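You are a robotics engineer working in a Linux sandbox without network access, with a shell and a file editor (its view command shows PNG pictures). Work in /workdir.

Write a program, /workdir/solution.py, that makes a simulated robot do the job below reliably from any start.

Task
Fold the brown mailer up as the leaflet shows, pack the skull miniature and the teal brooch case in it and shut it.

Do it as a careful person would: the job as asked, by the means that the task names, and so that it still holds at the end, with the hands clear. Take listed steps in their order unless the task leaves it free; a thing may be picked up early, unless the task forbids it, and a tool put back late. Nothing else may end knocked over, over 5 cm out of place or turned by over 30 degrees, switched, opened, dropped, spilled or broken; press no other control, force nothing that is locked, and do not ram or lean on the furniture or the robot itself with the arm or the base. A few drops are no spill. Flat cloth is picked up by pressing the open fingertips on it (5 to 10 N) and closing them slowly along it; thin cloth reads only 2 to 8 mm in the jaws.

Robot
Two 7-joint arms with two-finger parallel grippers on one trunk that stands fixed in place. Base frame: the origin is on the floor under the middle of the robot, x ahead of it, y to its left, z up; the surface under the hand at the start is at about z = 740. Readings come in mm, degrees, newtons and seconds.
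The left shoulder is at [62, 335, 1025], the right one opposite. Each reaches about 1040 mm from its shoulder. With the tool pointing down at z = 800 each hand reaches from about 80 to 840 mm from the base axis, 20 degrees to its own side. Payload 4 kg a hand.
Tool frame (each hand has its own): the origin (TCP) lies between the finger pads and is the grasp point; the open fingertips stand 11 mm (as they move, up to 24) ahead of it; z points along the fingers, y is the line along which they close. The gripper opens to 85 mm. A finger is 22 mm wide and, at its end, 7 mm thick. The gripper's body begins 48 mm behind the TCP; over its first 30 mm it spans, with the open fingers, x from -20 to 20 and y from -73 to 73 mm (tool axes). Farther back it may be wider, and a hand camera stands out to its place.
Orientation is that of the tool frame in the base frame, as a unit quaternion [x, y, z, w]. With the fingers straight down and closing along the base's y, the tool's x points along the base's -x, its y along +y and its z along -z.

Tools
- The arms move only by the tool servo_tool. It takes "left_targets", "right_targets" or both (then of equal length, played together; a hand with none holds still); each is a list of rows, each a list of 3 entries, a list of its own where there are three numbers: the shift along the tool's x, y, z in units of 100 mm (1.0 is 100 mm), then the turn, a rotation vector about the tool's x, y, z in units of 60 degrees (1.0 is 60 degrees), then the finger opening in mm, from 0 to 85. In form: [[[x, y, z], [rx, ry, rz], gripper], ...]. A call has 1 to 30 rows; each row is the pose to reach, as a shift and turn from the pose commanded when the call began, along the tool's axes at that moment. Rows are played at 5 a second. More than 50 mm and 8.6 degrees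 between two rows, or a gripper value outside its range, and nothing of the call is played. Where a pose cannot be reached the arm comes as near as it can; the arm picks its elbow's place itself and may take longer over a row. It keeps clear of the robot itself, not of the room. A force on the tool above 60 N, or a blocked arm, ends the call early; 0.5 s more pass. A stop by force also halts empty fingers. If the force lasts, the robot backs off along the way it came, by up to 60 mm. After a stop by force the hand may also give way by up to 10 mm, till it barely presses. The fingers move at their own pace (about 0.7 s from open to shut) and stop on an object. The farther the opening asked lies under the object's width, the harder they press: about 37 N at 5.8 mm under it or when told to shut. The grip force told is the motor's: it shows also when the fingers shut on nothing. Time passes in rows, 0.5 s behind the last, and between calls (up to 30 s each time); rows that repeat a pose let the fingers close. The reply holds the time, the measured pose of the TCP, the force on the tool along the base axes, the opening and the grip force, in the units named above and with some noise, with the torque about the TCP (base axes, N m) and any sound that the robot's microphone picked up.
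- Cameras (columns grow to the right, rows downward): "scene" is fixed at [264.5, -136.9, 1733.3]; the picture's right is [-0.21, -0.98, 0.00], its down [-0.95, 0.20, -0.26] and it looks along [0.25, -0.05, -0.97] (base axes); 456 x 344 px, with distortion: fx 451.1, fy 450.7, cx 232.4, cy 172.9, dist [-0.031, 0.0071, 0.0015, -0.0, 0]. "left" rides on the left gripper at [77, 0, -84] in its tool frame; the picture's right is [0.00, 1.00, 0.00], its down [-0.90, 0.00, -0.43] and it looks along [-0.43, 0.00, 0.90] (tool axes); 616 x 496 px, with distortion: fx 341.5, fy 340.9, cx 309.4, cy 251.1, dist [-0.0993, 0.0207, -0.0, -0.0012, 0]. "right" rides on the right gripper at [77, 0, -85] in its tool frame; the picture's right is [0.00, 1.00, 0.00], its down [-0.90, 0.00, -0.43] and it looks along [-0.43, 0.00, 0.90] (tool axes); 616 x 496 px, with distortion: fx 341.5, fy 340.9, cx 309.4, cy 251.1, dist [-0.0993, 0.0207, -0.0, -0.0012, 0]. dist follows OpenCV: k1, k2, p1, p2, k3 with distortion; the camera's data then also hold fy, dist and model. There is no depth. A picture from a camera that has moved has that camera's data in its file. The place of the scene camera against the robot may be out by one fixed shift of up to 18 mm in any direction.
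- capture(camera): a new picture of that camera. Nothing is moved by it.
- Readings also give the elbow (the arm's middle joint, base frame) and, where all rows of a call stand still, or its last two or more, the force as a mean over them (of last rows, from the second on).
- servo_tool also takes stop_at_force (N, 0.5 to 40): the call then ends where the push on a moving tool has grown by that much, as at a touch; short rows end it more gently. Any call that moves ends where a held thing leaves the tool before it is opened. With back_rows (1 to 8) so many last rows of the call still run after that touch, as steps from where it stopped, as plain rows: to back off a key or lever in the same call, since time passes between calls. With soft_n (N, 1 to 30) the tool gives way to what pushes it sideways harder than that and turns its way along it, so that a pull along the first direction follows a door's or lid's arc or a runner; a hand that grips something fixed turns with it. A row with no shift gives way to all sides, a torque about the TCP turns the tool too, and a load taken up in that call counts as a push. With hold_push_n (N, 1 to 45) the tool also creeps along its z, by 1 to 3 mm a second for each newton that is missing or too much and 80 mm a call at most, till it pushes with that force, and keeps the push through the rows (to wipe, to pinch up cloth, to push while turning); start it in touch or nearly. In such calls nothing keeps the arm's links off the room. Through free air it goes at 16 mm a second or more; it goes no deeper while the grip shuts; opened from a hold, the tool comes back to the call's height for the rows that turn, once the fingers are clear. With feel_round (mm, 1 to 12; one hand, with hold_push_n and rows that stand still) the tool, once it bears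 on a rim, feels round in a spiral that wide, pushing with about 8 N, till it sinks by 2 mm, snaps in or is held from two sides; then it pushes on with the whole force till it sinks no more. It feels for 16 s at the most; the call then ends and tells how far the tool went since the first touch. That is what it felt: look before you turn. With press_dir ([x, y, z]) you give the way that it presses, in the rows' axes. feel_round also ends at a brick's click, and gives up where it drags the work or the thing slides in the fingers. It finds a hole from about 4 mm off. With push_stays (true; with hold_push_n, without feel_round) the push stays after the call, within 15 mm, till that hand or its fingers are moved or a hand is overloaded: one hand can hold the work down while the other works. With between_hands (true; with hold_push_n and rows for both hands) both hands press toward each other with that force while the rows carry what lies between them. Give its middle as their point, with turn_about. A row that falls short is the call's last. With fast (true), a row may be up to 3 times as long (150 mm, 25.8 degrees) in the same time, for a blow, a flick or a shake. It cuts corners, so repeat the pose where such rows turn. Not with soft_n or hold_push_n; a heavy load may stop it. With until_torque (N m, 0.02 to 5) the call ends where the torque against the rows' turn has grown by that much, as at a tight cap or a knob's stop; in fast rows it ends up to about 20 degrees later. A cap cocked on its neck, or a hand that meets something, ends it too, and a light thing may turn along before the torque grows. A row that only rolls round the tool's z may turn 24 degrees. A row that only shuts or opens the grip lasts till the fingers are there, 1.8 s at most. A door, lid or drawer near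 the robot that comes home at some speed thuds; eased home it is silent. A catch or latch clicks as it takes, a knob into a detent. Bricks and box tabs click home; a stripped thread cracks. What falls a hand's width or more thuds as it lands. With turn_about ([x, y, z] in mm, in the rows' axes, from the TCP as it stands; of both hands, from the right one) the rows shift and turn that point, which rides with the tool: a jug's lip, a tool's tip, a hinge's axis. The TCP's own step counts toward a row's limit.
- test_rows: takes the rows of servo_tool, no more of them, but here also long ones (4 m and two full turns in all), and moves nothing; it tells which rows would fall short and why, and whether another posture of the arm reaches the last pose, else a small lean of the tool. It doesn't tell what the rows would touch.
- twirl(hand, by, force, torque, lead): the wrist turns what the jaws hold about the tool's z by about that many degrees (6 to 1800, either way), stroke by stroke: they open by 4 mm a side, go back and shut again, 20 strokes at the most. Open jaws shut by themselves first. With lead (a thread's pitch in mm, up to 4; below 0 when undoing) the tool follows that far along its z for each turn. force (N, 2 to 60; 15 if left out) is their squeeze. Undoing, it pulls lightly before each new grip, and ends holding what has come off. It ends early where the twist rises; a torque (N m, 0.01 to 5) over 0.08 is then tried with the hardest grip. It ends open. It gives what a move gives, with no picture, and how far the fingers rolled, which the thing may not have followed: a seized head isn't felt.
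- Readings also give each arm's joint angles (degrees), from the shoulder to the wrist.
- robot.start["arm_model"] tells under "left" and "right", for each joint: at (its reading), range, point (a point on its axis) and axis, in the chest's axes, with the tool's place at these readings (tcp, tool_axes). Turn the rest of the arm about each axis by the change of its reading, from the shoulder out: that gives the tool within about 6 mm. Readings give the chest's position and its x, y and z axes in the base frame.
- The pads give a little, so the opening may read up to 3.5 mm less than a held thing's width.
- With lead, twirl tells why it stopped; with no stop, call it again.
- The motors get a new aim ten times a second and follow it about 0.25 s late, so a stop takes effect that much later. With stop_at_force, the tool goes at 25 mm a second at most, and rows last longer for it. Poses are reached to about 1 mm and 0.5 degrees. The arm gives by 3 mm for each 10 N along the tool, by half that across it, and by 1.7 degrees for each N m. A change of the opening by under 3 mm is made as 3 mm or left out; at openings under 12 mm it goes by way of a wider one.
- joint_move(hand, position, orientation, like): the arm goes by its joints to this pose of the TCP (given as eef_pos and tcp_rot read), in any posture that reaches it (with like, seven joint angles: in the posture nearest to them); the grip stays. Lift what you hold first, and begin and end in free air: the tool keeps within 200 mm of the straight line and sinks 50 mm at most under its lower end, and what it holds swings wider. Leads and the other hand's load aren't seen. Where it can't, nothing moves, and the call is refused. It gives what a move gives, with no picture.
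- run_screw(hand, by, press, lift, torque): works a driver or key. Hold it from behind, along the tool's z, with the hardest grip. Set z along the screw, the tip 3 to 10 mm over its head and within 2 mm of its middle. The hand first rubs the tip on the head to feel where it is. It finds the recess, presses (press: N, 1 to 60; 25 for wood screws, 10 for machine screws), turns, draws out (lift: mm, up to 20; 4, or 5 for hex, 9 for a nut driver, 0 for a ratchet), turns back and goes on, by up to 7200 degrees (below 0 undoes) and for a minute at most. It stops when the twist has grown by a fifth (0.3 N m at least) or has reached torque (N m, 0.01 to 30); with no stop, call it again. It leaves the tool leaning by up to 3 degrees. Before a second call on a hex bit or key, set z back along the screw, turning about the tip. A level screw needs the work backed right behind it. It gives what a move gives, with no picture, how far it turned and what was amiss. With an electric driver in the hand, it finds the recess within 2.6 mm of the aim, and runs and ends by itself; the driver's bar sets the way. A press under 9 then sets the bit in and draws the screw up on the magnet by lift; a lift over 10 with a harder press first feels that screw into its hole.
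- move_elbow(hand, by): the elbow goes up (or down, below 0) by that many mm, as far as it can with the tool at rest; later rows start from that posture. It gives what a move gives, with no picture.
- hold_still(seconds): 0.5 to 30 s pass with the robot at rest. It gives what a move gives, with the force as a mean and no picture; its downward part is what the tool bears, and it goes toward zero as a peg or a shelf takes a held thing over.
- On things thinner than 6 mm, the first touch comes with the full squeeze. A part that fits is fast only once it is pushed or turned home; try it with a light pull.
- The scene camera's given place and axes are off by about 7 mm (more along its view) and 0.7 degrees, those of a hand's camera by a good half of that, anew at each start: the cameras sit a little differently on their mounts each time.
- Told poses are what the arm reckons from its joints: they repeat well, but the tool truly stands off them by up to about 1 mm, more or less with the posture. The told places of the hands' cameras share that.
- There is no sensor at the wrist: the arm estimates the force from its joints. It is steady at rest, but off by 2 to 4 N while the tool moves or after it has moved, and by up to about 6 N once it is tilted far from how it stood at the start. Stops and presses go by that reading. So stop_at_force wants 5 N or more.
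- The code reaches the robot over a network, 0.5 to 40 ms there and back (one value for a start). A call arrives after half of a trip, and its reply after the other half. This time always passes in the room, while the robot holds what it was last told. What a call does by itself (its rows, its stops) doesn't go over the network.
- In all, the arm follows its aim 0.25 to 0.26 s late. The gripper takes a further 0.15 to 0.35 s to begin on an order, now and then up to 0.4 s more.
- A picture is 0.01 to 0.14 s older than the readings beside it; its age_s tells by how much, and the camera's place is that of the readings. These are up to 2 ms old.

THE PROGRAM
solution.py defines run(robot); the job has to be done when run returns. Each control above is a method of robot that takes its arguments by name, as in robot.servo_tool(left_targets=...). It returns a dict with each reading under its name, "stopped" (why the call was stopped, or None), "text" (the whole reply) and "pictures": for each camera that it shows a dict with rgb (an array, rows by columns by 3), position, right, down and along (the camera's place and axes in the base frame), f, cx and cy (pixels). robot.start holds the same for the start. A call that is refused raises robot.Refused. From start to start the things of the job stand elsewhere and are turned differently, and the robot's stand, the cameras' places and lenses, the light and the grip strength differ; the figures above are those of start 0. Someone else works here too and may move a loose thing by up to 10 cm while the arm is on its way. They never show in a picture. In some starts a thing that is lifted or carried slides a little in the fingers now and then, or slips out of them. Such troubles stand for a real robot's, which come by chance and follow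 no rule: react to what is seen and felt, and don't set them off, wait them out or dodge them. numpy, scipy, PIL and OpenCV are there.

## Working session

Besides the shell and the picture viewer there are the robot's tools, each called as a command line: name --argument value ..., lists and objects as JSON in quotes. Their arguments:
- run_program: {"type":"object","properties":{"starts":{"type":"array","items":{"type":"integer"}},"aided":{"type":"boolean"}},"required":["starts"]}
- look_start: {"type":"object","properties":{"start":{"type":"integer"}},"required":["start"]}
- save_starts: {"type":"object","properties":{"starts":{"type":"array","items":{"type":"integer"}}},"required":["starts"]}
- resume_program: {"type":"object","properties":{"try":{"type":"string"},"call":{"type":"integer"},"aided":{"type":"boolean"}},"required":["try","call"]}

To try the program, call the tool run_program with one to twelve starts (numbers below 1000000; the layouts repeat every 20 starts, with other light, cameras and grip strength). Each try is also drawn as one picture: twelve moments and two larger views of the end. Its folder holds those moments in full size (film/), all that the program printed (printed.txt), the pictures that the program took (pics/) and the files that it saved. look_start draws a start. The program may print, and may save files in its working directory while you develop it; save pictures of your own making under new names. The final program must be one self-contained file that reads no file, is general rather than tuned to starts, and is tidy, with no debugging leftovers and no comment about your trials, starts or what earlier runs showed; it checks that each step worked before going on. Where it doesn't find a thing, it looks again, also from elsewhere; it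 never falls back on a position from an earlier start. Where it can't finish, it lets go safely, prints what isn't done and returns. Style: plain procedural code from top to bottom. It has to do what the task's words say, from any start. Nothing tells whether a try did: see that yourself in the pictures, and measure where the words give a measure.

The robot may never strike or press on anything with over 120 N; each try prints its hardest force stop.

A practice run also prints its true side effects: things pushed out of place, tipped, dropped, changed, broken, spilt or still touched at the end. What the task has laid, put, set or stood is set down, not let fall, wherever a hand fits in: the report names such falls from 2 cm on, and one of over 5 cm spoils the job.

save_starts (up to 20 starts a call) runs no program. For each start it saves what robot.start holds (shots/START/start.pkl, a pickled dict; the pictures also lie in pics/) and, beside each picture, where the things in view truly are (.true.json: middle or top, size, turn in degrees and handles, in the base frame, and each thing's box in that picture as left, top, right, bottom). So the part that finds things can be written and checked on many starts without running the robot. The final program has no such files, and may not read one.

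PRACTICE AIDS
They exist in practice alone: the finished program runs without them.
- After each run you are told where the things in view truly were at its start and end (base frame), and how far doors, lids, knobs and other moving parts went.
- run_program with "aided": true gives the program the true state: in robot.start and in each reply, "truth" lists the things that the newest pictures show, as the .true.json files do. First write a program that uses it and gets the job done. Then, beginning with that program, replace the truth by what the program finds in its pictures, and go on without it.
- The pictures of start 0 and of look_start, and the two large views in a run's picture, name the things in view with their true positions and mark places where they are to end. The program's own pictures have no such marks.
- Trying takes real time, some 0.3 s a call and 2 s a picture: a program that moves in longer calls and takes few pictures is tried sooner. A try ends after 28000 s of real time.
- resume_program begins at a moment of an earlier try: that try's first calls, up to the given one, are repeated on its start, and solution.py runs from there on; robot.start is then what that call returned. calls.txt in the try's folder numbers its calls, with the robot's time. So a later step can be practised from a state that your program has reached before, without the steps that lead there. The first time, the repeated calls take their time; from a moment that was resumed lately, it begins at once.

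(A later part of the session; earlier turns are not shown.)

```bash
cd /workdir; cat src/3_steps.py
```

```text
# ---------------------------------------------------------------- folding

def plan_slide(goal):
    """The next stretch of the flat blank's way, and the two notches (u, v) that steer it."""
    def about_middle(place, sign):
        return np.r_[place[:2] + sign * (turn(UP, place[2]) @ (52 * V))[:2], place[2]]

    def spread(pair, place):
        return abs((turn(UP, place[2]) @ np.r_[np.subtract(*pair), 0])[1])

    first = about_middle(S.place, 1)
    way = about_middle(goal, 1) - first
    way[2] = wrap(way[2])
    if abs(way[2]) < 3 + min(7, abs(way[0]) / 4):
        pairs = [[(u, np.copysign(52.5, -way[0])) for u in (-125.5, 125.5)]]
    else:
        s = np.sign(way[2])
        pairs = [[(-125.5 * s, 52.5), (125.5 * s, -52.5)], [(67 * s, 208.9), (-125.5 * s, -52.5)]]
        way[0] += interp(abs(way[2]), [25, 50, 60], [0, 30, -25])
        way[2] = np.clip(way[2], -50, 50)
        way[:2] *= min(1, 1.2 * abs(way[2]) / max(1, np.linalg.norm(way[:2])))
    count = int(np.abs(way / (15, 15, 5)).max()) + 2
    route = [about_middle(place, -1) for place in np.linspace(first, first + way, count)]
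    pair = max(pairs, key=lambda p: min(230, *(spread(p, place) for place in route)) - 500 * (spread(p, S.place) < 130))
    return list(takewhile(lambda place: spread(pair, place) > 130, route)), pair


def slide_blank(route, notches):
    """Steer the blank over the table between two fingertips set in its notches."""
    def in_notch(place, notch, camera, gap=0.0):
        axes = turn(UP, place[2])
        point = np.r_[place[:2], S.table] + axes @ (*notch, 0)
        tool = tool_axes([interp(point[0], [680, 740], [0, 0.14]), 0, -1], camera)
        for normal, extra in (*zip((axes[:, :2] * np.sign(notch)).T, (gap, gap)), (UP, 0)):
            point = point + normal * (np.abs(tool.T @ normal) @ (11, 7, 0) + extra)
        return point - tool[:, 2] * tip_length(0), tool, 0

    ways = {}
    notches = sorted(notches, key=lambda notch: in_notch(route[0], notch, U)[0][1])
    for h, notch in zip(('right', 'left'), notches):
        camera = -SIDE[h] * U
        beside = in_notch(route[0], notch, camera, 6)
        way = [beside] + [in_notch(place, notch, camera) for place in route]
        approach(h, [shifted(beside, 25 * UP)] + way)
        move({h: [shifted(beside, 5 * UP)]})
        height = -0.5
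        if move({h: [shifted(beside, -5 * UP)]}, mm=2, stop_at_force=6):
            height = np.clip(measured(h)[0][2] - beside[0][2] - 0.5, -1.5, 0.5)
        away = in_notch(route[-1], notch, camera, 4)
        ways[h] = [shifted(pose, height * UP) for pose in way] + [shifted(away, 3 * UP), shifted(away, 40 * UP)]
    move({h: way[:2] for h, way in ways.items()}, mm=4)
    move({h: way[2:] for h, way in ways.items()}, mm=10)
    set_frame(*route[-1][:2], wrap(route[-1][2]))


def on_wall(v, angle, u, r):
    """Point on the outer face of the front (v = -1) or back (v = 1) wall, r from its crease."""
    return np.array([u, v * (DEPTH + r * cos(angle) + 1.4 * sin(angle)),
                     1.4 + r * sin(angle) - 1.4 * cos(angle)])


def way_round_edge():
    """Down past the edge of the front wall, where that overhangs the table."""
    return [leading((33, v, w), lean(-12, tilt), -V, V) for v, w, tilt in ((-128, 50, -22), (-124, -19, -30))]


def start_back_wall():
    """Hold the back wall down and lift the rest of the blank by its overhanging front edge."""
    def under(angle, r, crease):
        point = on_wall(-1, angle, interp(angle, [10, 70], [30, 50]), r) + (DEPTH + crease) * V
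        z = lean(interp(angle, [10, 70], [-20, 15]), interp(angle, [15, 80], [-46, -5]))
        return leading(point, z, -V, V)

    hold = hand((-40, 82, CARD), lean(-6, 20), V, 40)
    approach('left', [shifted(hold, 80 * UP), hold])
    hold_down('left', hold, 20)
    way_in = way_round_edge() + [under(-22, 48, -DEPTH)]
    lift = [under(a, 146, DEPTH) for a in span(-1, 105, 5)]
    way_out = [under(a, 146, DEPTH) for a in span(105, 35, 9)] + [under(35, 200, DEPTH)]
    way_out.append(hand((170, -50, 190), lean(10, -10), -V))
    approach('right', way_in + lift + way_out)
    move({'right': way_in})
    move({'right': lift}, mm=14)
    move({'right': way_out}, mm=25)
    move({'left': [shifted(S.aim['left'], (0, 10, 40)), shifted(S.aim['left'], (-30, 0, 160))]}, mm=25)
    S.headroom = 250
    set_frame(*S.place + (15, -6, 0))


def hold_flap():
    """Tip the floor down on the table again by its right flap, and hold it there."""
    z = lean(14, 0)
    tip = [hand((176, DEPTH - 60 * cos(a), CARD + 7 + 60 * sin(a)), z, U) for a in span(60, 0, 6)]
    hold = hand((176, 0, CARD), z, U, 54)
    approach('right', [shifted(tip[0], 40 * UP)] + tip + [hold])
    move({'right': tip}, mm=8)
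    jaws('right', 54)
    hold_down('right', hold, 20)


def crease_back_wall():
    """Fold the back wall right over and press it, so that it springs back to upright."""
    def behind(angle):
        point = on_wall(1, angle, interp(angle, [105, 130], [-95, -10]), interp(angle, [105, 130], [113, 56]))
        return leading(point, lean(interp(angle, [95, 130], [-48, -4]), 0), V, -V)

    way_in = [hand((-190, 160, 70), lean(-48, 0), V), behind(20)]
    fold = [behind(a) for a in span(20, 145, 5)]
    approach('left', way_in + fold)
    move({'left': way_in})
    move({'left': fold}, mm=14)
    move({'left': [shifted(S.aim['left'], -10 * min(1, k / 14) * V) for k in range(1, 25)]},
         **pressing_down('left', 45))
    move({'left': [behind(a) for a in span(157, 85, 8)] + [hand((-190, 130, 130), lean(-48, 0), V)]}, mm=20)


def crease_front_wall():
    """The same for the front wall, which overhangs the table's edge."""
    def before(angle, r):
        z = lean(interp(angle, [10, 90], [-15, 25]), interp(angle, [20, 80], [-45, -4]))
        return leading(on_wall(-1, angle, interp(angle, [20, 90], [35, 55]), r), z, -V, V)

    z = lean(0, -13)
    hold = hand((-55, 18, CARD), z, -V, 70)
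    way_in = [hand((-55, -60, 70), z, -V, 70), hand((-55, 8, 45), z, -V, 70), shifted(hold, 35 * UP)]
    approach('left', way_in + [hold])
    move({'left': way_in})
    hold_down('left', hold, 25)
    way_in = [hand((100, -160, 150), lean(0, -10), -V)] + way_round_edge() + [before(-20, 50)]
    fold = [before(a, interp(a, [90, 135], [49, 53])) for a in span(-20, 145, 7)]
    way_out = [before(a, 52) for a in (160, 140, 120, 100, 80)] + [before(80, 90), hand((190, -60, 170), -UP, -V)]
    approach('right', way_in + fold + way_out)
    move({'right': way_in})
    move({'right': fold}, mm=10)
    move({'right': [shifted(S.aim['right'], 9 * min(1, k / 12) * V) for k in range(1, 20)]},
         **pressing_down('right', 45))
    move({'right': way_out})
    move({'left': [shifted(S.aim['left'], (0, -22, 75)), shifted(S.aim['left'], (-110, -70, 130))]})


def front_grip(h, w, opening):
    return hand((50 * SIDE[h], -DEPTH, w), lean(12 * SIDE[h], 0), SIDE[h] * U, opening)


def hold_front(h):
    """Pinch the front wall, to keep the mailer still for the other hand."""
    if S.holder == h and S.reply[h + '_opening'] > CARD / 3:
        return
    release_front()
    way = [shifted(front_grip(h, 80, 36), (10 * SIDE[h], -4, 0)), front_grip(h, 25, 36)]
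    approach(h, way)
    move({h: way})
    move({h: [front_grip(h, 25, 0)] * 4}, mm=6)
    if S.reply[h + '_opening'] < CARD / 3:
        raise Trouble('the fingers missed the front wall')
    S.holder, S.angles['front wall'] = h, 90


def release_front():
    h, S.holder = S.holder, None
    if h:
        jaws(h, 30)
        move({h: [shifted(S.aim[h], (8 * SIDE[h], 0, 60)), shifted(S.aim[h], (120 * SIDE[h], -20, 150))]})


def push_back(goal):
    """Carry the mailer by its front wall from the table's edge to where it is finished."""
    hold_front('right')
    move({'right': [front_grip('right', 28, 0)]})
    set_frame(*goal)
    move({'right': [front_grip('right', 28, 0), front_grip('right', 25, 0)]}, mm=15)


def ear_sweep(s, v):
    """Shut fingers take an ear from behind and fold it flat against its wall."""
    z = lean(55 * s, 9) if v > 0 else lean(35 * s, -6)
    path = [hand((101 * s, 105 * v, 24), z, -V), hand((101 * s, 92 * v, 24), z, -V)]
    for b in span(-12, 174, 10):
        if v > 0:
            z = lean(s * interp(b, [30, 70, 110], [55, 46, 28]), interp(b, [-12, 30, 70, 110], [9, 0, -15, -28]))
            height = interp(b, [40, 105, 150], [21, 28, 17])     # rising lifts the ear over the slot
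        else:
            z = lean(s * interp(b, [0, 60], [35, 22]), interp(b, [100, 160], [-6, 2]))
            height = 23
        along, outward = s * cos(b) * U - v * sin(b) * V, s * sin(b) * U + v * cos(b) * V
        crease = np.array([80 * s, DEPTH * v, 1.4 + height])
        path.append(against(crease + interp(b, [-12, 10, 60], [30, 35, 32]) * along + 1.4 * outward, outward, z, -V))
    return path


def fold_ears(h):
    s = SIDE[h]
    back, front = ear_sweep(s, 1), ear_sweep(s, -1)
    way_in = [shifted(back[0], (70 * s, -20, 110)), shifted(back[0], (45 * s, 0, 35)), back[0]]
    across = [shifted(back[-1], -28 * V), hand((42 * s, -2, 22), lean(22 * s, -20), -V),
              hand((60 * s, -25, 100), lean(22 * s, -15), -V), shifted(front[0], (20 * s, 0, 80)), front[0]]
    way_out = [shifted(front[-1], (-8 * s, 14, 0)), hand((42 * s, -16, 30), lean(15 * s, -4), -V),
               hand((50 * s, -25, 95), lean(15 * s, -6), -V), hand((170 * s, -40, 130), lean(25 * s, -6), -V)]
    approach(h, way_in + back + across + front + way_out)
    move({h: way_in})
    move({h: back}, mm=10)
    move({h: across})
    move({h: front}, mm=10)
    move({h: way_out})


def raise_back_wall(h):
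    """Push the back wall a little past upright, by the lid's wing."""
    s = SIDE[h]
    push = [against(on_wall(1, a, 92 * s, 113), sin(a) * V - cos(a) * UP, lean(52 * s, 15), -V)
            for a in span(68, 97, 5)]
    way_in = [shifted(push[0], (80 * s, 10, 0)), push[0]]
    approach(h, way_in + push)
    move({h: way_in})
    move({h: push}, mm=10)
    move({h: push[::-1] + way_in[:1]})


def roll_side(h, creased):
    """Raise a side wall and roll it over the ears. The other hand tips the mailer to let a finger under."""
    s, holder = SIDE[h], OTHER[h]

    def finger(which, point, tilt, opening, back=0):
        """Pose with the inner (1) or outer (-1) fingertip at a point (u, w)."""
        z = lean(s * tilt, 0)
        inward = np.sign(tool_axes(z, -V)[:, 1] @ (-s * U))
        return hand((s * point[0], -7, point[1]), z, -V, opening, which * inward * (opening / 2 + back) * V)

    def on_flap(crease, angle, r):
        return np.add(crease, (r * cos(angle) + 1.4 * sin(angle), r * sin(angle) - 1.4 * cos(angle)))

    if creased:
        up = [finger(-1, on_flap((83.2, 1.4), a, interp(a, [60, 88], [48, 55])), 55, 0) for a in span(20, 88, 5)]
        over = [finger(-1, (85, w), tilt, opening)
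                for w, tilt, opening in ((56, 55, 20), (53, 55, 40), (51, 50, 52), (49, 15, 52))]
    else:
        up = [finger(1, on_flap((83.2, 1.4 + interp(a, [0, 20], [10, 0])), a, 103), interp(a, [30, 88], [48, 25]), 0, 7)
              for a in span(5, 88, 5)]
        over = [finger(1, on_flap((83.2, 59.5), 90 + a, 45), interp(a, [0, 80], [25, 3]),
                       interp(a, [0, 80], [0, 62]), 7) for a in span(7, 90, 7)]
    for a in span(6.6, 66, 7):
        point = on_flap((76.3, 59.5), 180 + a, interp(a, [0, 50], [38, 50]))
        over.append(finger(1, point, interp(a, [0, 45], [3, 0]), 84.6 + interp(a, [0, 45, 66], [16, 6, 1]) - point[0]))
    beside = shifted(up[0], (35 * s, 0, 4))
    approach(h, [shifted(beside, 60 * UP), beside] + up + over)

    level, pivot = S.aim[holder], 205 if h == 'right' else 85
    tipped = turned(level, (-s * pivot, 0, 0), V, -s * np.degrees(42 / (pivot + 200)))
    move({h: [beside], holder: [level if creased else shifted(tipped, -UP)]}, mm=15)
    move({h: [up[0]]}, mm=15)
    move({holder: [level]}, mm=8)
    move({h: up}, mm=12)
    move({h: over}, mm=8)


def seat_tab(h):
    """Squeeze the rolled wall shut, wipe its tab down into the slot and press it home. True if it clicked."""
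    def astride(u, w, opening):
        return hand((SIDE[h] * u, -7, w), -UP, -V, opening)

    clicks = S.clicks
    for w, grip in ((15, 7), (17, 5), (12, 7)):
        squeeze = [astride(84.6 - max(g, 9.7) / 2, w, g) for g in (24, 24, 20, 20, 16, 16, 12, 12, *[grip] * 5)]
        move({h: squeeze})
        move({h: [astride(79.8, 4, grip)] * 3}, mm=2)
        move({h: [astride(80, 7, 13)] * 3})
        if S.clicks > clicks:
            break
    move({h: [astride(80, 7, 34)] * 2 + [astride(80, 75, 34), astride(78, 72, 0)]})
    jaws(h, 0)
    move({h: [astride(78, 52, 0)]}, mm=2)
    move({h: [astride(78, 85, 0), shifted(astride(170, 120, 0), -23 * V)]})
    return S.clicks > clicks


# ---------------------------------------------------------------- shutting

def crease_wing(h):
    """Fold a wing against the lid; the jaws end shut on both."""
    s = SIDE[h]
    z = lean(72 * s, 0)
    forward_finger = np.sign(tool_axes(z, UP)[:, 1] @ -V)
    fold = []
    for b in span(-15, 165, 10):
        u = 71.5 + 37 * cos(b) + 1.4 * sin(b) + interp(b, [0, 60, 120, 160], [-6, 3, 3, 0])
        v = DEPTH - 37 * sin(b) + 1.4 * cos(b)
        opening = interp(b, [-15, 60], [30, 48]) if b < 90 else interp(b, [140, 165], [58, 55]) - v
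        offset = forward_finger * (opening / 2 + interp(b, [75, 105], [7, 0])) * V
        fold.append(hand((s * u, v, 119), z, UP, opening, offset))
    way_in = [shifted(fold[0], (90 * s, 15, 20)), shifted(fold[0], 12 * V), fold[0]]
    approach(h, way_in + fold)
    move({h: way_in})
    move({h: fold + [hand((36 * s, 50, 119), z, UP)] * 3}, mm=10)
    if S.reply[h + '_opening'] < 1.6 * CARD:
        raise Trouble('the fingers missed the wing')


def release_wing(h):
    s = SIDE[h]
    z = lean(72 * s, 0)
    move({h: [hand((40 * s, 42, 119), z, UP, 40), hand((85 * s, 38, 119), z, UP, 48)]}, mm=10)
    move({h: [hand((200 * s, 38, 160), z, UP, 48)]})


def crease_tuck_flap(h):
    s = SIDE[h]
    fold = []
    for a in span(-15, 112, 10):
        normal = cos(a) * V + sin(a) * UP
        point = np.array([25 * s, DEPTH - 35 * sin(a), 158.8 + 35 * cos(a)]) + 1.4 * normal
        fold.append(against(point, normal, lean(8 * s, 0), -V))
    way_in = [shifted(fold[0], (40 * s, -20, 70)), shifted(fold[0], (0, 10, 50)), fold[0]]
    way_out = [shifted(fold[-1], (0, -20, 20)), shifted(fold[-1], (30 * s, -35, 90))]
    approach(h, way_in + fold + way_out)
    move({h: way_in})
    move({h: fold}, mm=10)
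    move({h: way_out})


def hold_side(h):
    """Press on top of a side wall from outside, clear of the lid's way."""
    s = SIDE[h]
    hold = hand((82 * s, 0, 61), lean(80 * s, 0), UP, 60, -11 * U)
    approach(h, [shifted(hold, (90 * s, 0, 90)), hold])
    move({h: [shifted(hold, 35 * UP)]})
    hold_down(h, hold, 22)


def lid_points(lid, flap, on_lid, on_flap):
    """Points on the outside of the lid and of the tuck flap, so far from the crease between them."""
    along = [np.array([0, -sin(a), cos(a)]) for a in (lid, lid + flap)]
    outward = [np.array([0, cos(a), sin(a)]) for a in (lid, lid + flap)]
    crease = np.array([0, DEPTH, 59.4]) + 99.4 * along[0]
    return crease - on_lid * along[0] + 1.4 * outward[0], crease + on_flap * along[1] + 1.4 * outward[1]


def shut_lid(h):
    """With one finger on the lid and one on the tuck flap, bend the flap in and lower the lid.

    True if nothing kept the fingers from going all the way down.
    """
    def pinch(lid, flap, on_lid, on_flap):
        rear, front = lid_points(lid, flap, on_lid, on_flap)
        return hand((rear + front) / 2, np.cross(rear - front, U), camera, np.linalg.norm(rear - front))

    def press(lid, opening, tilt):
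        across = turn(U, tilt) @ V
        return hand(lid_points(lid, 90, 26, 0)[0] - across * opening / 2, np.cross(across, U), camera, opening)

    camera = SIDE[h] * U
    lower = [hand(lid_points(a, interp(a, [0, 45], [62, 68]), 18, 35)[1] + 23 * V, -UP, camera, 46)
             for a in span(-10, 40, 5)]
    bend = [pinch(*row) for row in np.linspace((45, 68, 18, 35), (51, 112, 28, 27), 7)] + [pinch(54, 121, 28, 26)]
    enter = [pinch(*row) for row in np.linspace((58, 122, 28, 26), (70, 115, 28, 24), 4)]
    home = [press(73, 45, 10)] + [press(lid, 56, 0) for lid in (75, 80, 85, 90, 93)]
    approach(h, [shifted(lower[0], 30 * UP)] + lower + bend + enter + home)
    move({h: lower}, mm=8)
    move({h: bend + bend[-1:] * 4}, mm=4)       # the jaws lag, and the flap must be bent before it meets the wall
    move({h: enter + home}, mm=4)
    down = measured(h)[0][2] < home[-1][0][2] + 4
    move({h: [shifted(S.aim[h], 100 * UP)]})
    return down
```

```bash
cd /workdir; cat src/4_job.py
```

```text
# ---------------------------------------------------------------- looking

def look(h, pose):
    if step_count(S.aim[h], pose, 1, 1) > 1:
        approach(h, [pose])
    return analyse(h, S.robot.capture(camera=h)['pictures'][h])


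def look_pose(h, shift):
    """Beside and above the mailer, with the camera about where it is already."""
    s = SIDE[h]
    v, tilt, camera = (-35, -10, V) if S.aim[h][1][0, 0] > 0.5 else (10, 0, -V)
    point = np.array([140 * s, v, 240]) + np.multiply(shift, (s, 1, 1))
    return easiest(h, [hand(point, lean(20 * s, tilt), turn(UP, roll) @ camera, 85) for roll in (0, 20, -20)])


def inspect(hands, *creases):
    """Find the mailer's place anew, and tell how far these creases are folded."""
    views = []
    for shift in ((0, 0, 0), (10, -40, 50), (50, 20, 30)):
        views += [look(h, look_pose(h, shift)) for h in hands]
        if locate(views, creases):
            return np.array([S.angles[name] for name in creases])
    raise Trouble('the mailer is not to be seen')


def survey():
    """Look at the flat blank from all round. That also tells how the cameras sit on the hands."""
    for _ in range(3):
        views = []
        for h, s in SIDE.items():
            poses = [hand((0, 0, 240), lean(0, -25), V, 85), hand((60 * s, 50, 200), lean(15 * s, -5), V, 85),
                     hand((0, 10, 220), -UP, -s * U, 85), hand((60 * s, 0, 150), -UP, -V, 85),
                     hand((110 * s, 20, 240), lean(20 * s, 0), -V, 85)]
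            approach(h, poses)
            views += [look(h, pose) for pose in poses]
            if h == 'left':
                withdraw(h)
        guess = search(views[::3], np.arange(-180, 180, 5), 500)
        place, agreeing = fit_outline(views, guess, PANELS, calibrate=True)
        if agreeing > 400:
            set_frame(*place[:2], wrap(place[2]))
            measure_table(views)
            return True
        S.mount = {h: np.zeros(6) for h in SIDE}
        set_frame(S.place[0], np.clip(guess[1], -150, 150), SQUARE)
        withdraw('right')
    return False


def find_items(names):
    """Look over the table on the right for these items and note their places. Returns the views."""
    views, S.items = [], {}
    for x, y in ((0, -230), (10, -350), (-40, -120), (50, -420), (0, 60)):
        poses = [(np.array([S.edge + 120 + x, S.lane + y - 3 * tilt, S.table + 290]),
                  turn(UP, SQUARE + roll) @ tool_axes(lean(tilt, 0), -V), 85)
                 for roll in (0, 25, -25, 50, -50) for tilt in (-12, 12)]
        views.append(look('right', easiest('right', poses)))
        if len(views) > 1:
            for name in set(names) - set(S.items):
                place = find_item(views, name, (S.edge + 130, S.lane + y), 260)
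                if place is not None:
                    S.items[name] = place
            if len(S.items) == len(names):
                break
    return views


# ---------------------------------------------------------------- handling the items

def item_pose(name, place, w, opening, tilt=0):
    """The right hand across an item's width, with its fingertips w over the table."""
    axes = turn(UP, place[2]) @ turn(V, tilt) @ tool_axes(lean(0, -10), -V)
    return np.r_[place[:2], S.table + w] - axes[:, 2] * tip_length(ITEMS[name].width), axes, opening


def finger_room(name, place):
    """How far the fingers would be from the other item and the mailer's walls, with the item at this place."""
    fingers = place[:2] + np.outer((1, -1), (cos(place[2]), sin(place[2]))) * (ITEMS[name].width / 2 + 15)
    things = [(other, np.array([ITEMS[key].width, ITEMS[key].length]) / 2)
              for key, other in S.items.items() if key != name] + [(S.place, (115, 75))]
    beyond = [np.abs((fingers - middle[:2]) @ turn(UP, middle[2])[:2, :2]) - half for middle, half in things]
    return np.linalg.norm(np.maximum(beyond, 0), axis=2).min()


def grip_place(name):
    """The item's place with a turn that is easy for the wrist and leaves room for the fingers."""
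    place = S.items[name]
    yaws = SQUARE + wrap(place[2] - SQUARE + np.array([0, ITEMS[name].period]), 180)
    return max((np.r_[place[:2], yaw] for yaw in yaws),
               key=lambda grip: min(25, finger_room(name, grip)) - abs(grip[2] - SQUARE) / 10)


def freer_spot(name, place):
    spots = [place + (60 * cos(a), 60 * sin(a), 0) for a in range(180, 361, 30)]
    return max(spots, key=lambda s: min(40, finger_room(name, s)) - 0.3 * abs(s[0] - S.edge - 115))


def drag(name, place, spot, height=ITEM_HEIGHT):
    """Slide an item with a fingertip on its top."""
    top, end = (item_pose(name, where, height + 3, 0) for where in (place, spot))
    approach('right', [shifted(top, 80 * UP), top, end])
    hold_down('right', top, 8)
    move({'right': [(np.r_[end[0][:2], S.aim['right'][0][2]], *end[1:])]}, mm=5, **pressing_down('right', 8))
    move({'right': [shifted(S.aim['right'], 80 * UP)]})


def holds(name):
    return abs(S.reply['right_opening'] - ITEMS[name].width) < 5 and S.aim['right'][2] == 0


def still_holds(name):
    if not holds(name):
        print(f'The {name} slipped from the fingers.')
    return holds(name)


def pick_up(name, onward):
    """Take an item, looking at it again on the way down. False if it is gone, hemmed in or not gripped."""
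    width, place = ITEMS[name].width, grip_place(name)
    if finger_room(name, place) < 12:
        drag(name, place, freer_spot(name, place))
        return False
    approach('right', [item_pose(name, place, w, 85) for w in (110, 7, 35)] + onward)
    for w in (110, 50):
        move({'right': [item_pose(name, place, w, 85)]})
        found = find_item([look('right', S.aim['right'])], name, place[:2], 30, 0.65, shaded=True)
        if found is not None:
            change = wrap(found - place, np.array([360, 360, ITEMS[name].period]))
            place = place + change * (0.5 if np.abs(change).max() < 10 else 1)
        elif np.linalg.norm(place[:2] - S.lost_at) > 10:
            S.lost_at = place[:2]
            return False
    move({'right': [item_pose(name, place, 28, width + 22)]})
    if not move({'right': [item_pose(name, place, 7, width + 22)]}, stop_at_force=10):
        jaws('right', 0)
    gripped = holds(name)
    if not gripped:
        print(f'The fingers missed the {name}.')
        jaws('right', 85)
    move({'right': [item_pose(name, place, 32, S.aim['right'][2])]})
    return gripped and still_holds(name)


def set_down(name, pose, gap):
    """Lower the held item until it touches or reaches this pose, and draw the fingers off it."""
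    move({'right': [pose]}, mm=3, stop_at_force=12)
    jaws('right', ITEMS[name].width + gap)
    position, axes, opening = S.aim['right']
    move({'right': [(position - 30 * axes[:, 2], axes, opening)]}, mm=20)


def parking_spot(name, views):
    """The nearest roomy place on the table that is out of the way of the folding."""
    points = map_points(4)
    room = 4 * cv2.distanceTransform(cv2.medianBlur(free_table(views), 7), cv2.DIST_L2, 5)
    for key, other in S.items.items():
        distance = np.linalg.norm(points[..., :2] - other[:2], axis=2)
        room = np.minimum(room, distance - 45) if key != name else np.where(distance < 45, np.maximum(room, 30), room)
    x, beyond = points[..., 0] - S.edge, S.lane - points[..., 1]
    barred = (np.abs(x - 115) > 55) | (beyond < 345)
    score = np.minimum(room, 70) - 0.1 * beyond - 0.02 * np.abs(x - 110) - 1e3 * barred
    return np.r_[points[np.unravel_index(score.argmax(), score.shape)][:2], SQUARE]


def clear_the_way():
    """Put aside any item that lies where the blank or the right hand will come."""
    for _ in range(8):
        views = find_items(ITEMS)
        if len(S.items) < len(ITEMS):
            raise Trouble('not found: the ' + ', the '.join(set(ITEMS) - set(S.items)))
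        name = max(S.items, key=lambda key: S.items[key][1])
        if S.items[name][1] < S.lane - 310:
            return True
        spot = parking_spot(name, views)
        way = [item_pose(name, spot, w, 0) for w in (32, 14, 7)]
        if pick_up(name, way):
            move({'right': way[:2]})
            if still_holds(name):
                set_down(name, way[2], 22)
    raise Trouble('the items are in the way')


def look_inside(name):
    """The item's place and the height of its top, if it lies in the mailer; else None."""
    for u in (20, -10, 50):
        view = look('right', hand((u, -10, 160), lean(u / 4, -5), -V, 85))
        for height, score in ((CARD + ITEM_HEIGHT, 0.65), (CARD + 2 * ITEM_HEIGHT, 1.1)):
            place = find_item([view], name, S.place[:2], 55, score, height)
            if place is not None:
                return place, height
    return None


def lies_outside(name):
    """True if the item is seen on the table beside the mailer."""
    find_items([key for key in ITEMS if key not in S.packed])
    inspect(['left'])
    return name in S.items and (np.abs(in_plan(S.items[name])) > (80, DEPTH)).any()


def carry_in(name):
    """Take an item from the table and lay it in the free half of the mailer. False if it did not get there."""
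    def over(u, w, tilt):
        return item_pose(name, np.r_[to_base((u, 3, 0))[:2], S.place[2]], w, 0, tilt)

    berth = ITEMS[name].berth
    for taken in S.packed.values():
        berth = np.copysign(berth, -taken)
    tilt = -12 * np.sign(berth)
    way = [over(190, 32, 0), over(150, 88, 0), over(berth / 2, 88, tilt)]
    way_down = [over(berth, 45, tilt), over(berth, 26, tilt)]
    if not pick_up(name, way + way_down):
        return False
    move({'right': way})
    blocked = holds(name) and move({'right': way_down}, mm=5, stop_at_force=20)
    arrived = still_holds(name) and not blocked
    if arrived:
        set_down(name, over(berth, 15, tilt), 7)
    move({'right': [shifted(way[-1], 12 * UP, S.aim['right'][2])]}, mm=20)
    if holds(name):
        move({'right': way[::-1]})
        set_down(name, over(190, 7, 0), 22)
    return arrived


def settle(name, place, height):
    """Slide a packed item clear of where the lid's flaps come down. True if it lay so already."""
    half = np.abs(turn(UP, place[2] - S.place[2])[:2, :2]) @ (ITEMS[name].width / 2, ITEMS[name].length / 2)
    now = in_plan(place)
    wanted = np.clip(now, half - (48, 38), (48, 53) - half)
    if not set(S.packed) - {name}:      # the first item leaves one half free
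        wanted[0] = np.copysign(48 - half[0], now[0])
    S.packed[name] = wanted[0]
    if np.abs(wanted - now).max() < 5:
        return True
    inset = np.clip(now, -30, 30) - now
    start, end = (np.r_[to_base((*point + inset, 0))[:2], S.place[2]] for point in (now, wanted))
    drag(name, start, end, height)
    inspect(['left'])
    return False


# ---------------------------------------------------------------- the steps, each with its check

def expect(**folds):
    """Say how the creases should now stand; the pictures are read with that in mind."""
    for ending, angle in folds.items():
        S.angles.update({name: angle for name in PANELS if name.endswith(ending.replace('_', ' '))})


def bring_to_edge():
    goal = np.array([S.edge + 46, S.lane, SQUARE])
    for _ in range(8):
        if (np.abs(wrap(S.place - goal)) < (12, 15, 4)).all():
            return True
        slide_blank(*plan_slide(goal))
        withdraw('right')
        inspect(['left'])
    return False


def fold_back_wall():
    if S.angles['back wall'] < 20:
        if not bring_to_edge():
            return False
        start_back_wall()
        expect(back_wall=39)
    hold_flap()
    if inspect(['left'], 'back wall')[0] < 20:
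        raise Trouble('the back wall stayed flat')
    crease_back_wall()
    expect(back_wall=91, back_ear=-39)
    return inspect(['left'], 'back wall')[0] > 75


def fold_front_wall():
    crease_front_wall()
    expect(front_wall=89, front_ear=-30)
    return inspect(['right', 'left'], 'front wall', 'back wall')[0] > 72


def draw_from_edge():
    goal = np.array([S.edge + 92, S.lane, SQUARE])
    push_back(goal)
    inspect(['left'])
    return (np.abs(wrap(S.place - goal)) < (15, 25, 6)).all()


def tuck_ears(h):
    if h == 'right':
        release_front()
        clear_the_way()
        inspect(['left', 'right'])
    hold_front(OTHER[h])
    fold_ears(h)
    expect(back_wall=81, **{h + '_front_ear': 86, h + '_back_ear': 83})
    return inspect([h], 'back wall', h + ' front ear', h + ' back ear')[1:].min() > 70


def stand_back_wall():
    hold_front('left')
    raise_back_wall('right')
    expect(back_wall=90)
    return inspect(['right'], 'back wall')[0] > 83


def lock_side(h):
    hold_front(OTHER[h])
    roll_side(h, creased=S.angles[h + ' wall top'] > 0)
    expect(**{h + '_outer_wall': 90, h + '_wall_top': 94, h + '_inner_wall': 85})
    clicked = seat_tab(h)
    if h == 'left':
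        release_front()
    wall = inspect(['left', 'right'] if h == 'left' else [h], h + ' outer wall')[0]
    return clicked and wall > 78


def pack(name):
    if name not in S.packed and lies_outside(name) and not carry_in(name):
        return False
    for _ in range(3):
        seen = look_inside(name)
        if seen is None or settle(name, *seen):
            break
    return seen is not None


def bend_lid_flaps():
    hold_front('left')
    crease_wing('right')
    release_front()
    crease_tuck_flap('left')
    crease_wing('left')
    release_wing('right')
    release_wing('left')
    expect(wing=102, tuck_flap=48)
    return inspect(['left', 'right'], 'lid', 'tuck flap')[1] > 25


def shut():
    hold_side('right')
    inspect(['left'])
    down = shut_lid('left')
    move({'right': [shifted(S.aim['right'], 25 * UP), shifted(S.aim['right'], (25, 0, 50))]})
    expect(lid=90, tuck_flap=88)
    lid, flap = inspect(['left', 'right'], 'lid', 'tuck flap')
    return down and lid > 85 and flap > 70


def let_go():
    """Open both hands a little and take them off the work."""
    for h in SIDE:
        try:
            for name in filter(holds, ITEMS if h == 'right' else ()):
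                set_down(name, shifted(S.aim[h], (S.table + 7 - fingertips(h)[2]) * UP), 7)
            jaws(h, min(85, S.reply[h + '_opening'] + 20))
            position, axes, opening = S.aim[h]
            move({h: [(position - 60 * axes[:, 2], axes, opening)]}, mm=20, loosely=True)
            withdraw(h)
        except (Trouble, S.robot.Refused) as trouble:
            print(f'The {h} hand is not clear: {trouble}')
    S.holder = None


def attempt(what, step, arguments, tries):
    """Do a step until it is seen to have worked."""
    for count in range(tries):
        if count:
            print(f'Once more: {what}.')
        try:
            if step(*arguments):
                return True
        except (Trouble, S.robot.Refused) as trouble:
            print(f'Trouble: {trouble}')
            let_go()
            try:
                inspect(['left'])
            except (Trouble, S.robot.Refused):
                pass
    return False


def begin(robot):
    start = robot.start
    S.robot, S.reply, S.clicks = robot, start, 0
    S.chest = np.array(start['chest position'], float)
    S.arms = {h: {key: np.array(start['arm_model'][h][key], float)
                  for key in ('axis', 'point', 'at', 'range', 'tcp', 'tool_axes')} for h in SIDE}
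    S.aim = {h: (None, None, min(85, start[h + '_opening'])) for h in SIDE}
    S.aim = {h: measured(h) for h in SIDE}      # the poses last commanded
    S.pushing = dict.fromkeys(SIDE, False)
    S.holder = None                             # the hand that pinches the front wall
    S.mount = {h: np.zeros(6) for h in SIDE}    # how far each camera sits off its given place
    S.tints = {h: [] for h in SIDE}             # the table's colour in each camera's pictures
    S.table, S.headroom = 740.0, 130            # the table's height, and a safe height over it
    S.edge, S.lane = None, 30.0                 # x of the table's edge and y of the work, measured in the survey
    S.angles = dict.fromkeys(PANELS, 0)         # how far each crease is folded
    S.items, S.packed = {}, {}                  # the items' places on the table, and their u in the mailer
    S.lost_at = np.zeros(2)                     # where a close look last missed an item
    set_frame(540, S.lane, SQUARE)              # the survey first looks straight ahead


STEPS = [('find the mailer', survey, (), 2),
         ('make room for the mailer', clear_the_way, (), 2),
         ('fold the back wall', fold_back_wall, (), 3),
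         ('fold the front wall', fold_front_wall, (), 3),
         ('draw the mailer from the edge', draw_from_edge, (), 3),
         ('fold the left ears', tuck_ears, ('left',), 3),
         ('fold the right ears', tuck_ears, ('right',), 3),
         ('stand the back wall upright', stand_back_wall, (), 3),
         ('lock the right side', lock_side, ('right',), 3),
         ('lock the left side', lock_side, ('left',), 3),
         *((f'pack the {name}', pack, (name,), 8) for name in ITEMS),
         ('bend the flaps of the lid', bend_lid_flaps, (), 3),
         ('shut the lid', shut, (), 3)]


def run(robot):
    begin(robot)
    for i, step in enumerate(STEPS):
        if not attempt(*step):
            let_go()
            print('Not done: ' + ', '.join(what for what, *_ in STEPS[i:]) + '.')
            return
    print('The mailer is folded, packed and shut.')
```

```bash
cd /workdir; cat src/2_vision.py
```

```text
# ---------------------------------------------------------------- pictures

MAP_FROM, MAP_TO = np.array([300, -640]), np.array([900, 560])     # part of the table that is mapped


def project(view, points, mount=None):
    """Pixels of points in the base frame; `mount` is how far the camera sits off its given place."""
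    mount = S.mount[view.h] if mount is None else mount
    local = (points - view.position) @ view.axes - mount[:3]
    local = local @ Rotation.from_rotvec(mount[3:], degrees=True).as_matrix()
    x, y = np.moveaxis(np.clip(local[..., :2] / np.maximum(local[..., 2:], 1), -1.5, 1.5), -1, 0)
    k1, k2, p1, p2, k3 = view.dist
    r2 = x * x + y * y
    radial = 1 + k1 * r2 + k2 * r2 ** 2 + k3 * r2 ** 3
    return np.stack([view.f * (x * radial + 2 * p1 * x * y + p2 * (r2 + 2 * x * x)) + view.cx,
                     view.fy * (y * radial + 2 * p2 * x * y + p1 * (r2 + 2 * y * y)) + view.cy], -1)


def sample(layer, pixels, outside=0.0):
    pixels = pixels.astype(np.float32)
    return cv2.remap(layer, pixels[..., 0], pixels[..., 1], cv2.INTER_LINEAR, borderValue=(outside,) * 3)


def map_points(step):
    x, y = np.meshgrid(*(np.arange(a, b, step) for a, b in zip(MAP_FROM, MAP_TO)), indexing='ij')
    return np.dstack([x, y, np.full(x.shape, S.table)])


def ramp(value, zero, one):
    return np.clip((value - zero) / (one - zero), 0, 1).astype(np.float32)


def analyse(h, picture):
    """A picture as layers that tell its colours against the table's own: brown card is warmer."""
    view = SimpleNamespace(h=h, **picture)
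    view.axes = np.column_stack([view.right, view.down, view.along])
    logs = np.log(cv2.GaussianBlur(view.rgb.astype(np.float32), (0, 0), 0.9) + 4)
    red, green, blue = np.moveaxis(logs, 2, 0)
    layers = np.dstack([green, (red - blue) / 0.24, red - 1.9 * green + 0.9 * blue])
    points = map_points(6)
    seen = sample(layers, project(view, points))[np.abs(points[..., 0] - 530) < 100]
    seen = seen[seen[:, 0] > max(3.5, seen[:, 0].max() - 0.9)]
    if len(seen) < 30:
        raise Trouble('the camera does not see the table')
    levels = np.arange(-1, 4, 0.05)
    counts = (np.abs(seen[:, 1] - levels[:, None]) < 0.15).sum(1)
    S.tints[h].append(levels[np.argmax(counts > 0.3 * counts.max())])
    level = np.median(S.tints[h])
    for _ in range(4):
        apart = np.abs(seen[:, 1] - level)
        plain = np.median(seen[apart < apart.min() + 0.35], axis=0)
        level = plain[1]
    view.light, view.warm, view.red = (layer.copy() for layer in np.moveaxis(layers - plain, 2, 0))
    view.table = ramp(np.abs(view.warm), 0.6, 0.4) * ramp(np.abs(view.red), 0.09, 0.05) * ramp(view.light, -1.2, -0.9)
    view.card = ramp(view.warm, 0.5, 0.7) * ramp(np.abs(view.red), 0.14, 0.08) * ramp(view.light, -2, -1.6)
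    return view


# ---------------------------------------------------------------- seeing the mailer

def build_panels():
    """For each panel its parent, a point and the direction of its crease, and its flat outline."""
    def both(half):
        return half + [(-u, v) for u, v in half[::-1]]

    ear = [(80, 54), (123, 54), (125.5, 57), (125.5, 90), (102, 106), (80, 106)]
    wing = [(71.5, 111), (80, 112.5), (90, 117.5), (100, 125.5), (110, 138), (120, 154), (120, 185), (71.5, 201.5)]
    panels = {'floor': (None, 0 * U, U, both([(83.2, -DEPTH), (83.2, DEPTH)])),
              'front wall': ('floor', -DEPTH * V, -U, both([(80, -108.7), (80, -DEPTH)])),
              'back wall': ('floor', DEPTH * V, U, both([(80, DEPTH), (80, 109.5)])),
              'lid': ('back wall', 109.5 * V, U, both([(71.5, 109.5), (71.5, 208.9)])),
              'tuck flap': ('lid', 208.9 * V, U, both([(67, 208.9), (67, 240), (61, 254), (47, 260)]))}
    for h, s in SIDE.items():
        for name, parent, outline in (
                ('front ear', 'front wall', [(u, -v) for u, v in ear]), ('back ear', 'back wall', ear),
                ('wing', 'lid', wing),
                ('outer wall', 'floor', [(83.2, -52.5), (141.3, -52.5), (141.3, 52.5), (83.2, 52.5)]),
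                ('wall top', h + ' outer wall', [(141.3, -48.5), (148.2, -48.5), (148.2, 48.5), (141.3, 48.5)]),
                ('inner wall', h + ' wall top', [(148.2, -48), (202.2, -45), (202.2, 45), (148.2, 48)])):
            panels[f'{h} {name}'] = (parent, s * outline[0][0] * U, -s * V, [(s * u, v) for u, v in outline])
    return panels


PANELS = build_panels()
CREASE_RANGES = {'wall': (0, 150), 'ear': (-42, 120), 'lid': (-18, 90), 'flap': (0, 108)}


def panel_rims(angles):
    """For each panel, points along its rim on both faces, and the way out of it at each."""
    frames, rims = {None: (np.eye(3), CARD / 2 * UP)}, {}
    for name, (parent, crease, axis, outline) in PANELS.items():
        axes, origin = frames[parent]
        fold = turn(axis, angles.get(name, 0))
        axes, origin = frames[name] = axes @ fold, origin + axes @ (crease - fold @ crease)
        corners = np.c_[outline, np.zeros(len(outline))]
        points, ways = [], []
        for a, b in zip(corners, np.roll(corners, -1, 0)):
            count = int(np.linalg.norm(b - a) / 6) + 1
            points.append(np.linspace(a, b, 2 * count + 1)[1::2])
            ways += [unit(b - a)] * count
        faces = np.array([-CARD / 2 * UP, CARD / 2 * UP])[:, None]
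        rims[name] = SimpleNamespace(points=(np.vstack(points) + faces) @ axes.T + origin,
                                     along=np.array(ways) @ axes.T,
                                     corners=(corners + faces).reshape(-1, 3) @ axes.T + origin)
    return rims


def placed(place, points):
    return points @ turn(UP, place[2]).T + (place[0], place[1], S.table)


def fill(shape, polygons):
    mask = np.zeros(shape, np.uint8)
    for polygon in polygons:
        cv2.fillConvexPoly(mask, cv2.convexHull(np.round(polygon * 8).astype(np.int32)), 1, shift=3)
    return mask.astype(np.float32)


def silhouette(view, place, rims):
    return fill(view.light.shape, [project(view, placed(place, np.vstack([*rim.points, rim.corners])))
                                   for rim in rims.values()])


def search(views, yaws, reach):
    """The place within reach where the mailer covers card and has table round it."""
    rims, step, half = panel_rims(S.angles), 4, 75
    points = map_points(step)
    near = np.linalg.norm(points[..., :2] - S.place[:2], axis=2) < reach
    evidence = [sample(view.card - view.table, project(view, points)) for view in views]
    best = (-np.inf, S.place)
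    for yaw in yaws:
        score = 0
        for view, layer in zip(views, evidence):
            shadows = []
            for rim in rims.values():
                rays = placed((*S.place[:2], yaw), rim.corners) - view.position
                ground = view.position + rays * (S.table - view.position[2]) / np.minimum(rays[:, 2:], -30)
                shadows.append((ground[:, :2] - S.place[:2])[:, ::-1] / step + half)
            inside = fill((2 * half + 1,) * 2, shadows)
            kernel = 2 * inside - cv2.dilate(inside, np.ones((11, 11)))
            score = score + near * cv2.filter2D(layer, -1, kernel, borderType=cv2.BORDER_CONSTANT)
        cell = np.array(np.unravel_index(score.argmax(), score.shape))
        best = max(best, (score.max(), np.r_[MAP_FROM + step * cell, yaw]), key=lambda b: b[0])
    return best[1]


def outer_rim(view, place, rim):
    """A panel's rim on whichever face is seen outermost, and the outward normals in the picture."""
    pixels = project(view, placed(place, rim.points))
    tangent = project(view, placed(place, rim.points[0] + rim.along)) - pixels[0]
    normals = tangent[:, ::-1] * (1, -1) / np.maximum(np.linalg.norm(tangent, axis=1, keepdims=True), 1e-6)
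    normals *= np.sign(((pixels.mean(0) - pixels.mean((0, 1))) * normals).sum(1, keepdims=True))
    return rim.points[(pixels * normals).sum(2).argmax(0), np.arange(len(normals))], normals


def fit_crease(views, name):
    """Find how far a crease is folded: the mailer must cover card, and the panel's rim must show."""
    def score(angle):
        rims, total = panel_rims({**S.angles, name: angle}), -2 * abs(angle - S.angles[name])
        for view in [view for view in views if view.h in name] or views:
            points, normals = outer_rim(view, S.place, rims[name])
            across = project(view, placed(S.place, points))[:, None] + np.arange(-5, 2)[:, None] * normals[:, None]
            total += 600 * ramp(np.ptp(sample(view.light, across), axis=1), 0, 0.4).mean()
            total += (silhouette(view, S.place, rims) * (1.3 * view.card - 0.7 * view.table - 0.3)).sum()
        return total

    first, last = CREASE_RANGES[name.split()[-1]]
    coarse = max(np.arange(first, last + 1, 6), key=score)
    S.angles[name] = max(coarse + np.arange(-4, 5, 2), key=score)


def find_edges(view, place, rims, names, reach):
    """Where the outline of these panels truly lies: model points, image normals and pixels found."""
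    points, normals = map(np.vstack, zip(*(outer_rim(view, place, rims[name]) for name in names)))
    offsets = np.arange(-reach - 4, reach + 5)
    lines = project(view, placed(place, points))[:, None] + offsets[:, None] * normals[:, None]
    free = sample(silhouette(view, place, rims), lines, 1)[:, reach + 6:reach + 11].max(1) < 0.1
    warm = sample(np.clip(view.warm, 0, 1.3), lines)
    card, table = (sliding_window_view(sample(layer, lines), 3, 1).mean(2) for layer in (view.card, view.table))
    drops = sliding_window_view(-np.diff(warm), 8, 1)
    score = drops @ np.hanning(10)[1:-1] * (card[:, :-6] > 0.5) * (table[:, 6:] > 0.5)
    rows, best = np.arange(len(points)), (score - 0.01 * np.abs(offsets[4:-4])).argmax(1)
    weights = np.maximum(drops[rows, best], 0) ** 2 + 1e-9
    shift = weights @ np.arange(-3.5, 4) / weights.sum(1)
    good = free & (score[rows, best] > 0.35)
    return points[good], normals[good], (lines[rows, best + 4] + shift[:, None] * normals)[good]


def fit_outline(views, place, names, calibrate=False):
    """Refine the mailer's place, and the cameras' too if asked. Tells how many edge points agree."""
    rims, hands = panel_rims(S.angles), sorted({view.h for view in views}) if calibrate else []
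    start = np.array(place, float)

    def misses(x, edges):
        mounts = dict(zip(hands, x[3:].reshape(-1, 6)))
        return [((project(view, placed(x, points), mounts.get(view.h)) - pixels) * normals).sum(1)
                for view, (points, normals, pixels) in zip(views, edges)]

    def residuals(x, edges, scale):
        miss = np.concatenate(misses(x, edges))
        priors = x[3:].reshape(-1, 6) / (1, 1, 1.5, 0.1, 0.1, 0.08)
        return np.r_[miss / (1 + (miss / scale) ** 2) ** 0.35, priors.ravel(), (x[:3] - start) / 20]

    for reach in (14, 7, 3):
        edges = [find_edges(view, place, rims, names, reach) for view in views]
        x = np.concatenate([place] + [S.mount[h] for h in hands])
        x = least_squares(residuals, x, args=(edges, reach / 3), max_nfev=15).x
        place = x[:3]
        S.mount.update(zip(hands, x[3:].reshape(-1, 6)))
    return place, (np.abs(np.concatenate(misses(x, edges))) < 1.5).sum()


def locate(views, creases):
    """Update the mailer's place and the angles of these creases. False if it is not seen well."""
    flat = not any(S.angles.values())
    steady = [name for name in PANELS if flat or re.search('floor|front wall|outer|top|inner', name)]
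    for name in creases:
        fit_crease(views, name)
    guesses = S.place, search(views, S.place[2] + np.arange(-32, 33, 4), 140)
    place, agreeing = max((fit_outline(views, guess, steady) for guess in guesses), key=lambda fit: fit[1])
    if agreeing < 30:
        return False
    if S.holder and S.reply[S.holder + '_opening'] > CARD / 3:      # in the jaws it can only slide sideways
        place = S.place + S.axes[:, 0] * (S.axes[:, 0] @ (place - S.place))
    set_frame(*place[:2], wrap(place[2]))
    for name in creases:
        fit_crease(views, name)
    return True


def free_table(views):
    """A map (4 mm cells) of where any view shows bare table; stains and crumbs count as such."""
    bare = np.max([sample(view.table, project(view, map_points(4))) for view in views], axis=0)
    return cv2.medianBlur((bare > 0.5).astype(np.uint8), 5)


def measure_table(views):
    """Find the table's front edge, and a lane for the work that is clear of what stands to the left."""
    points, bare = map_points(4), free_table([view for view in views if view.position[0] > 520])
    x, y = points[:, 0, 0], points[0, :, 1]
    blank = fill(bare.shape, [(placed(S.place, rim.corners)[:, :2] - MAP_FROM)[:, ::-1] / 4
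                              for rim in panel_rims({}).values()])
    blank = cv2.dilate(blank, np.ones((5, 5))) > 0
    beside = ~blank & (np.abs(y - S.place[1]) < 300)
    share = (bare * beside).sum(1) / beside.sum(1)
    S.edge = x[np.argmax(share > 0.5 * share.max())] - 2
    taken = 1 - (bare | blank)[(x > S.edge + 20) & (x < S.edge + 300)].mean(0)
    S.lane = min(80, y[np.argmax((taken > 0.4) & (y > S.place[1]) | (y > 400))] - 250)
```

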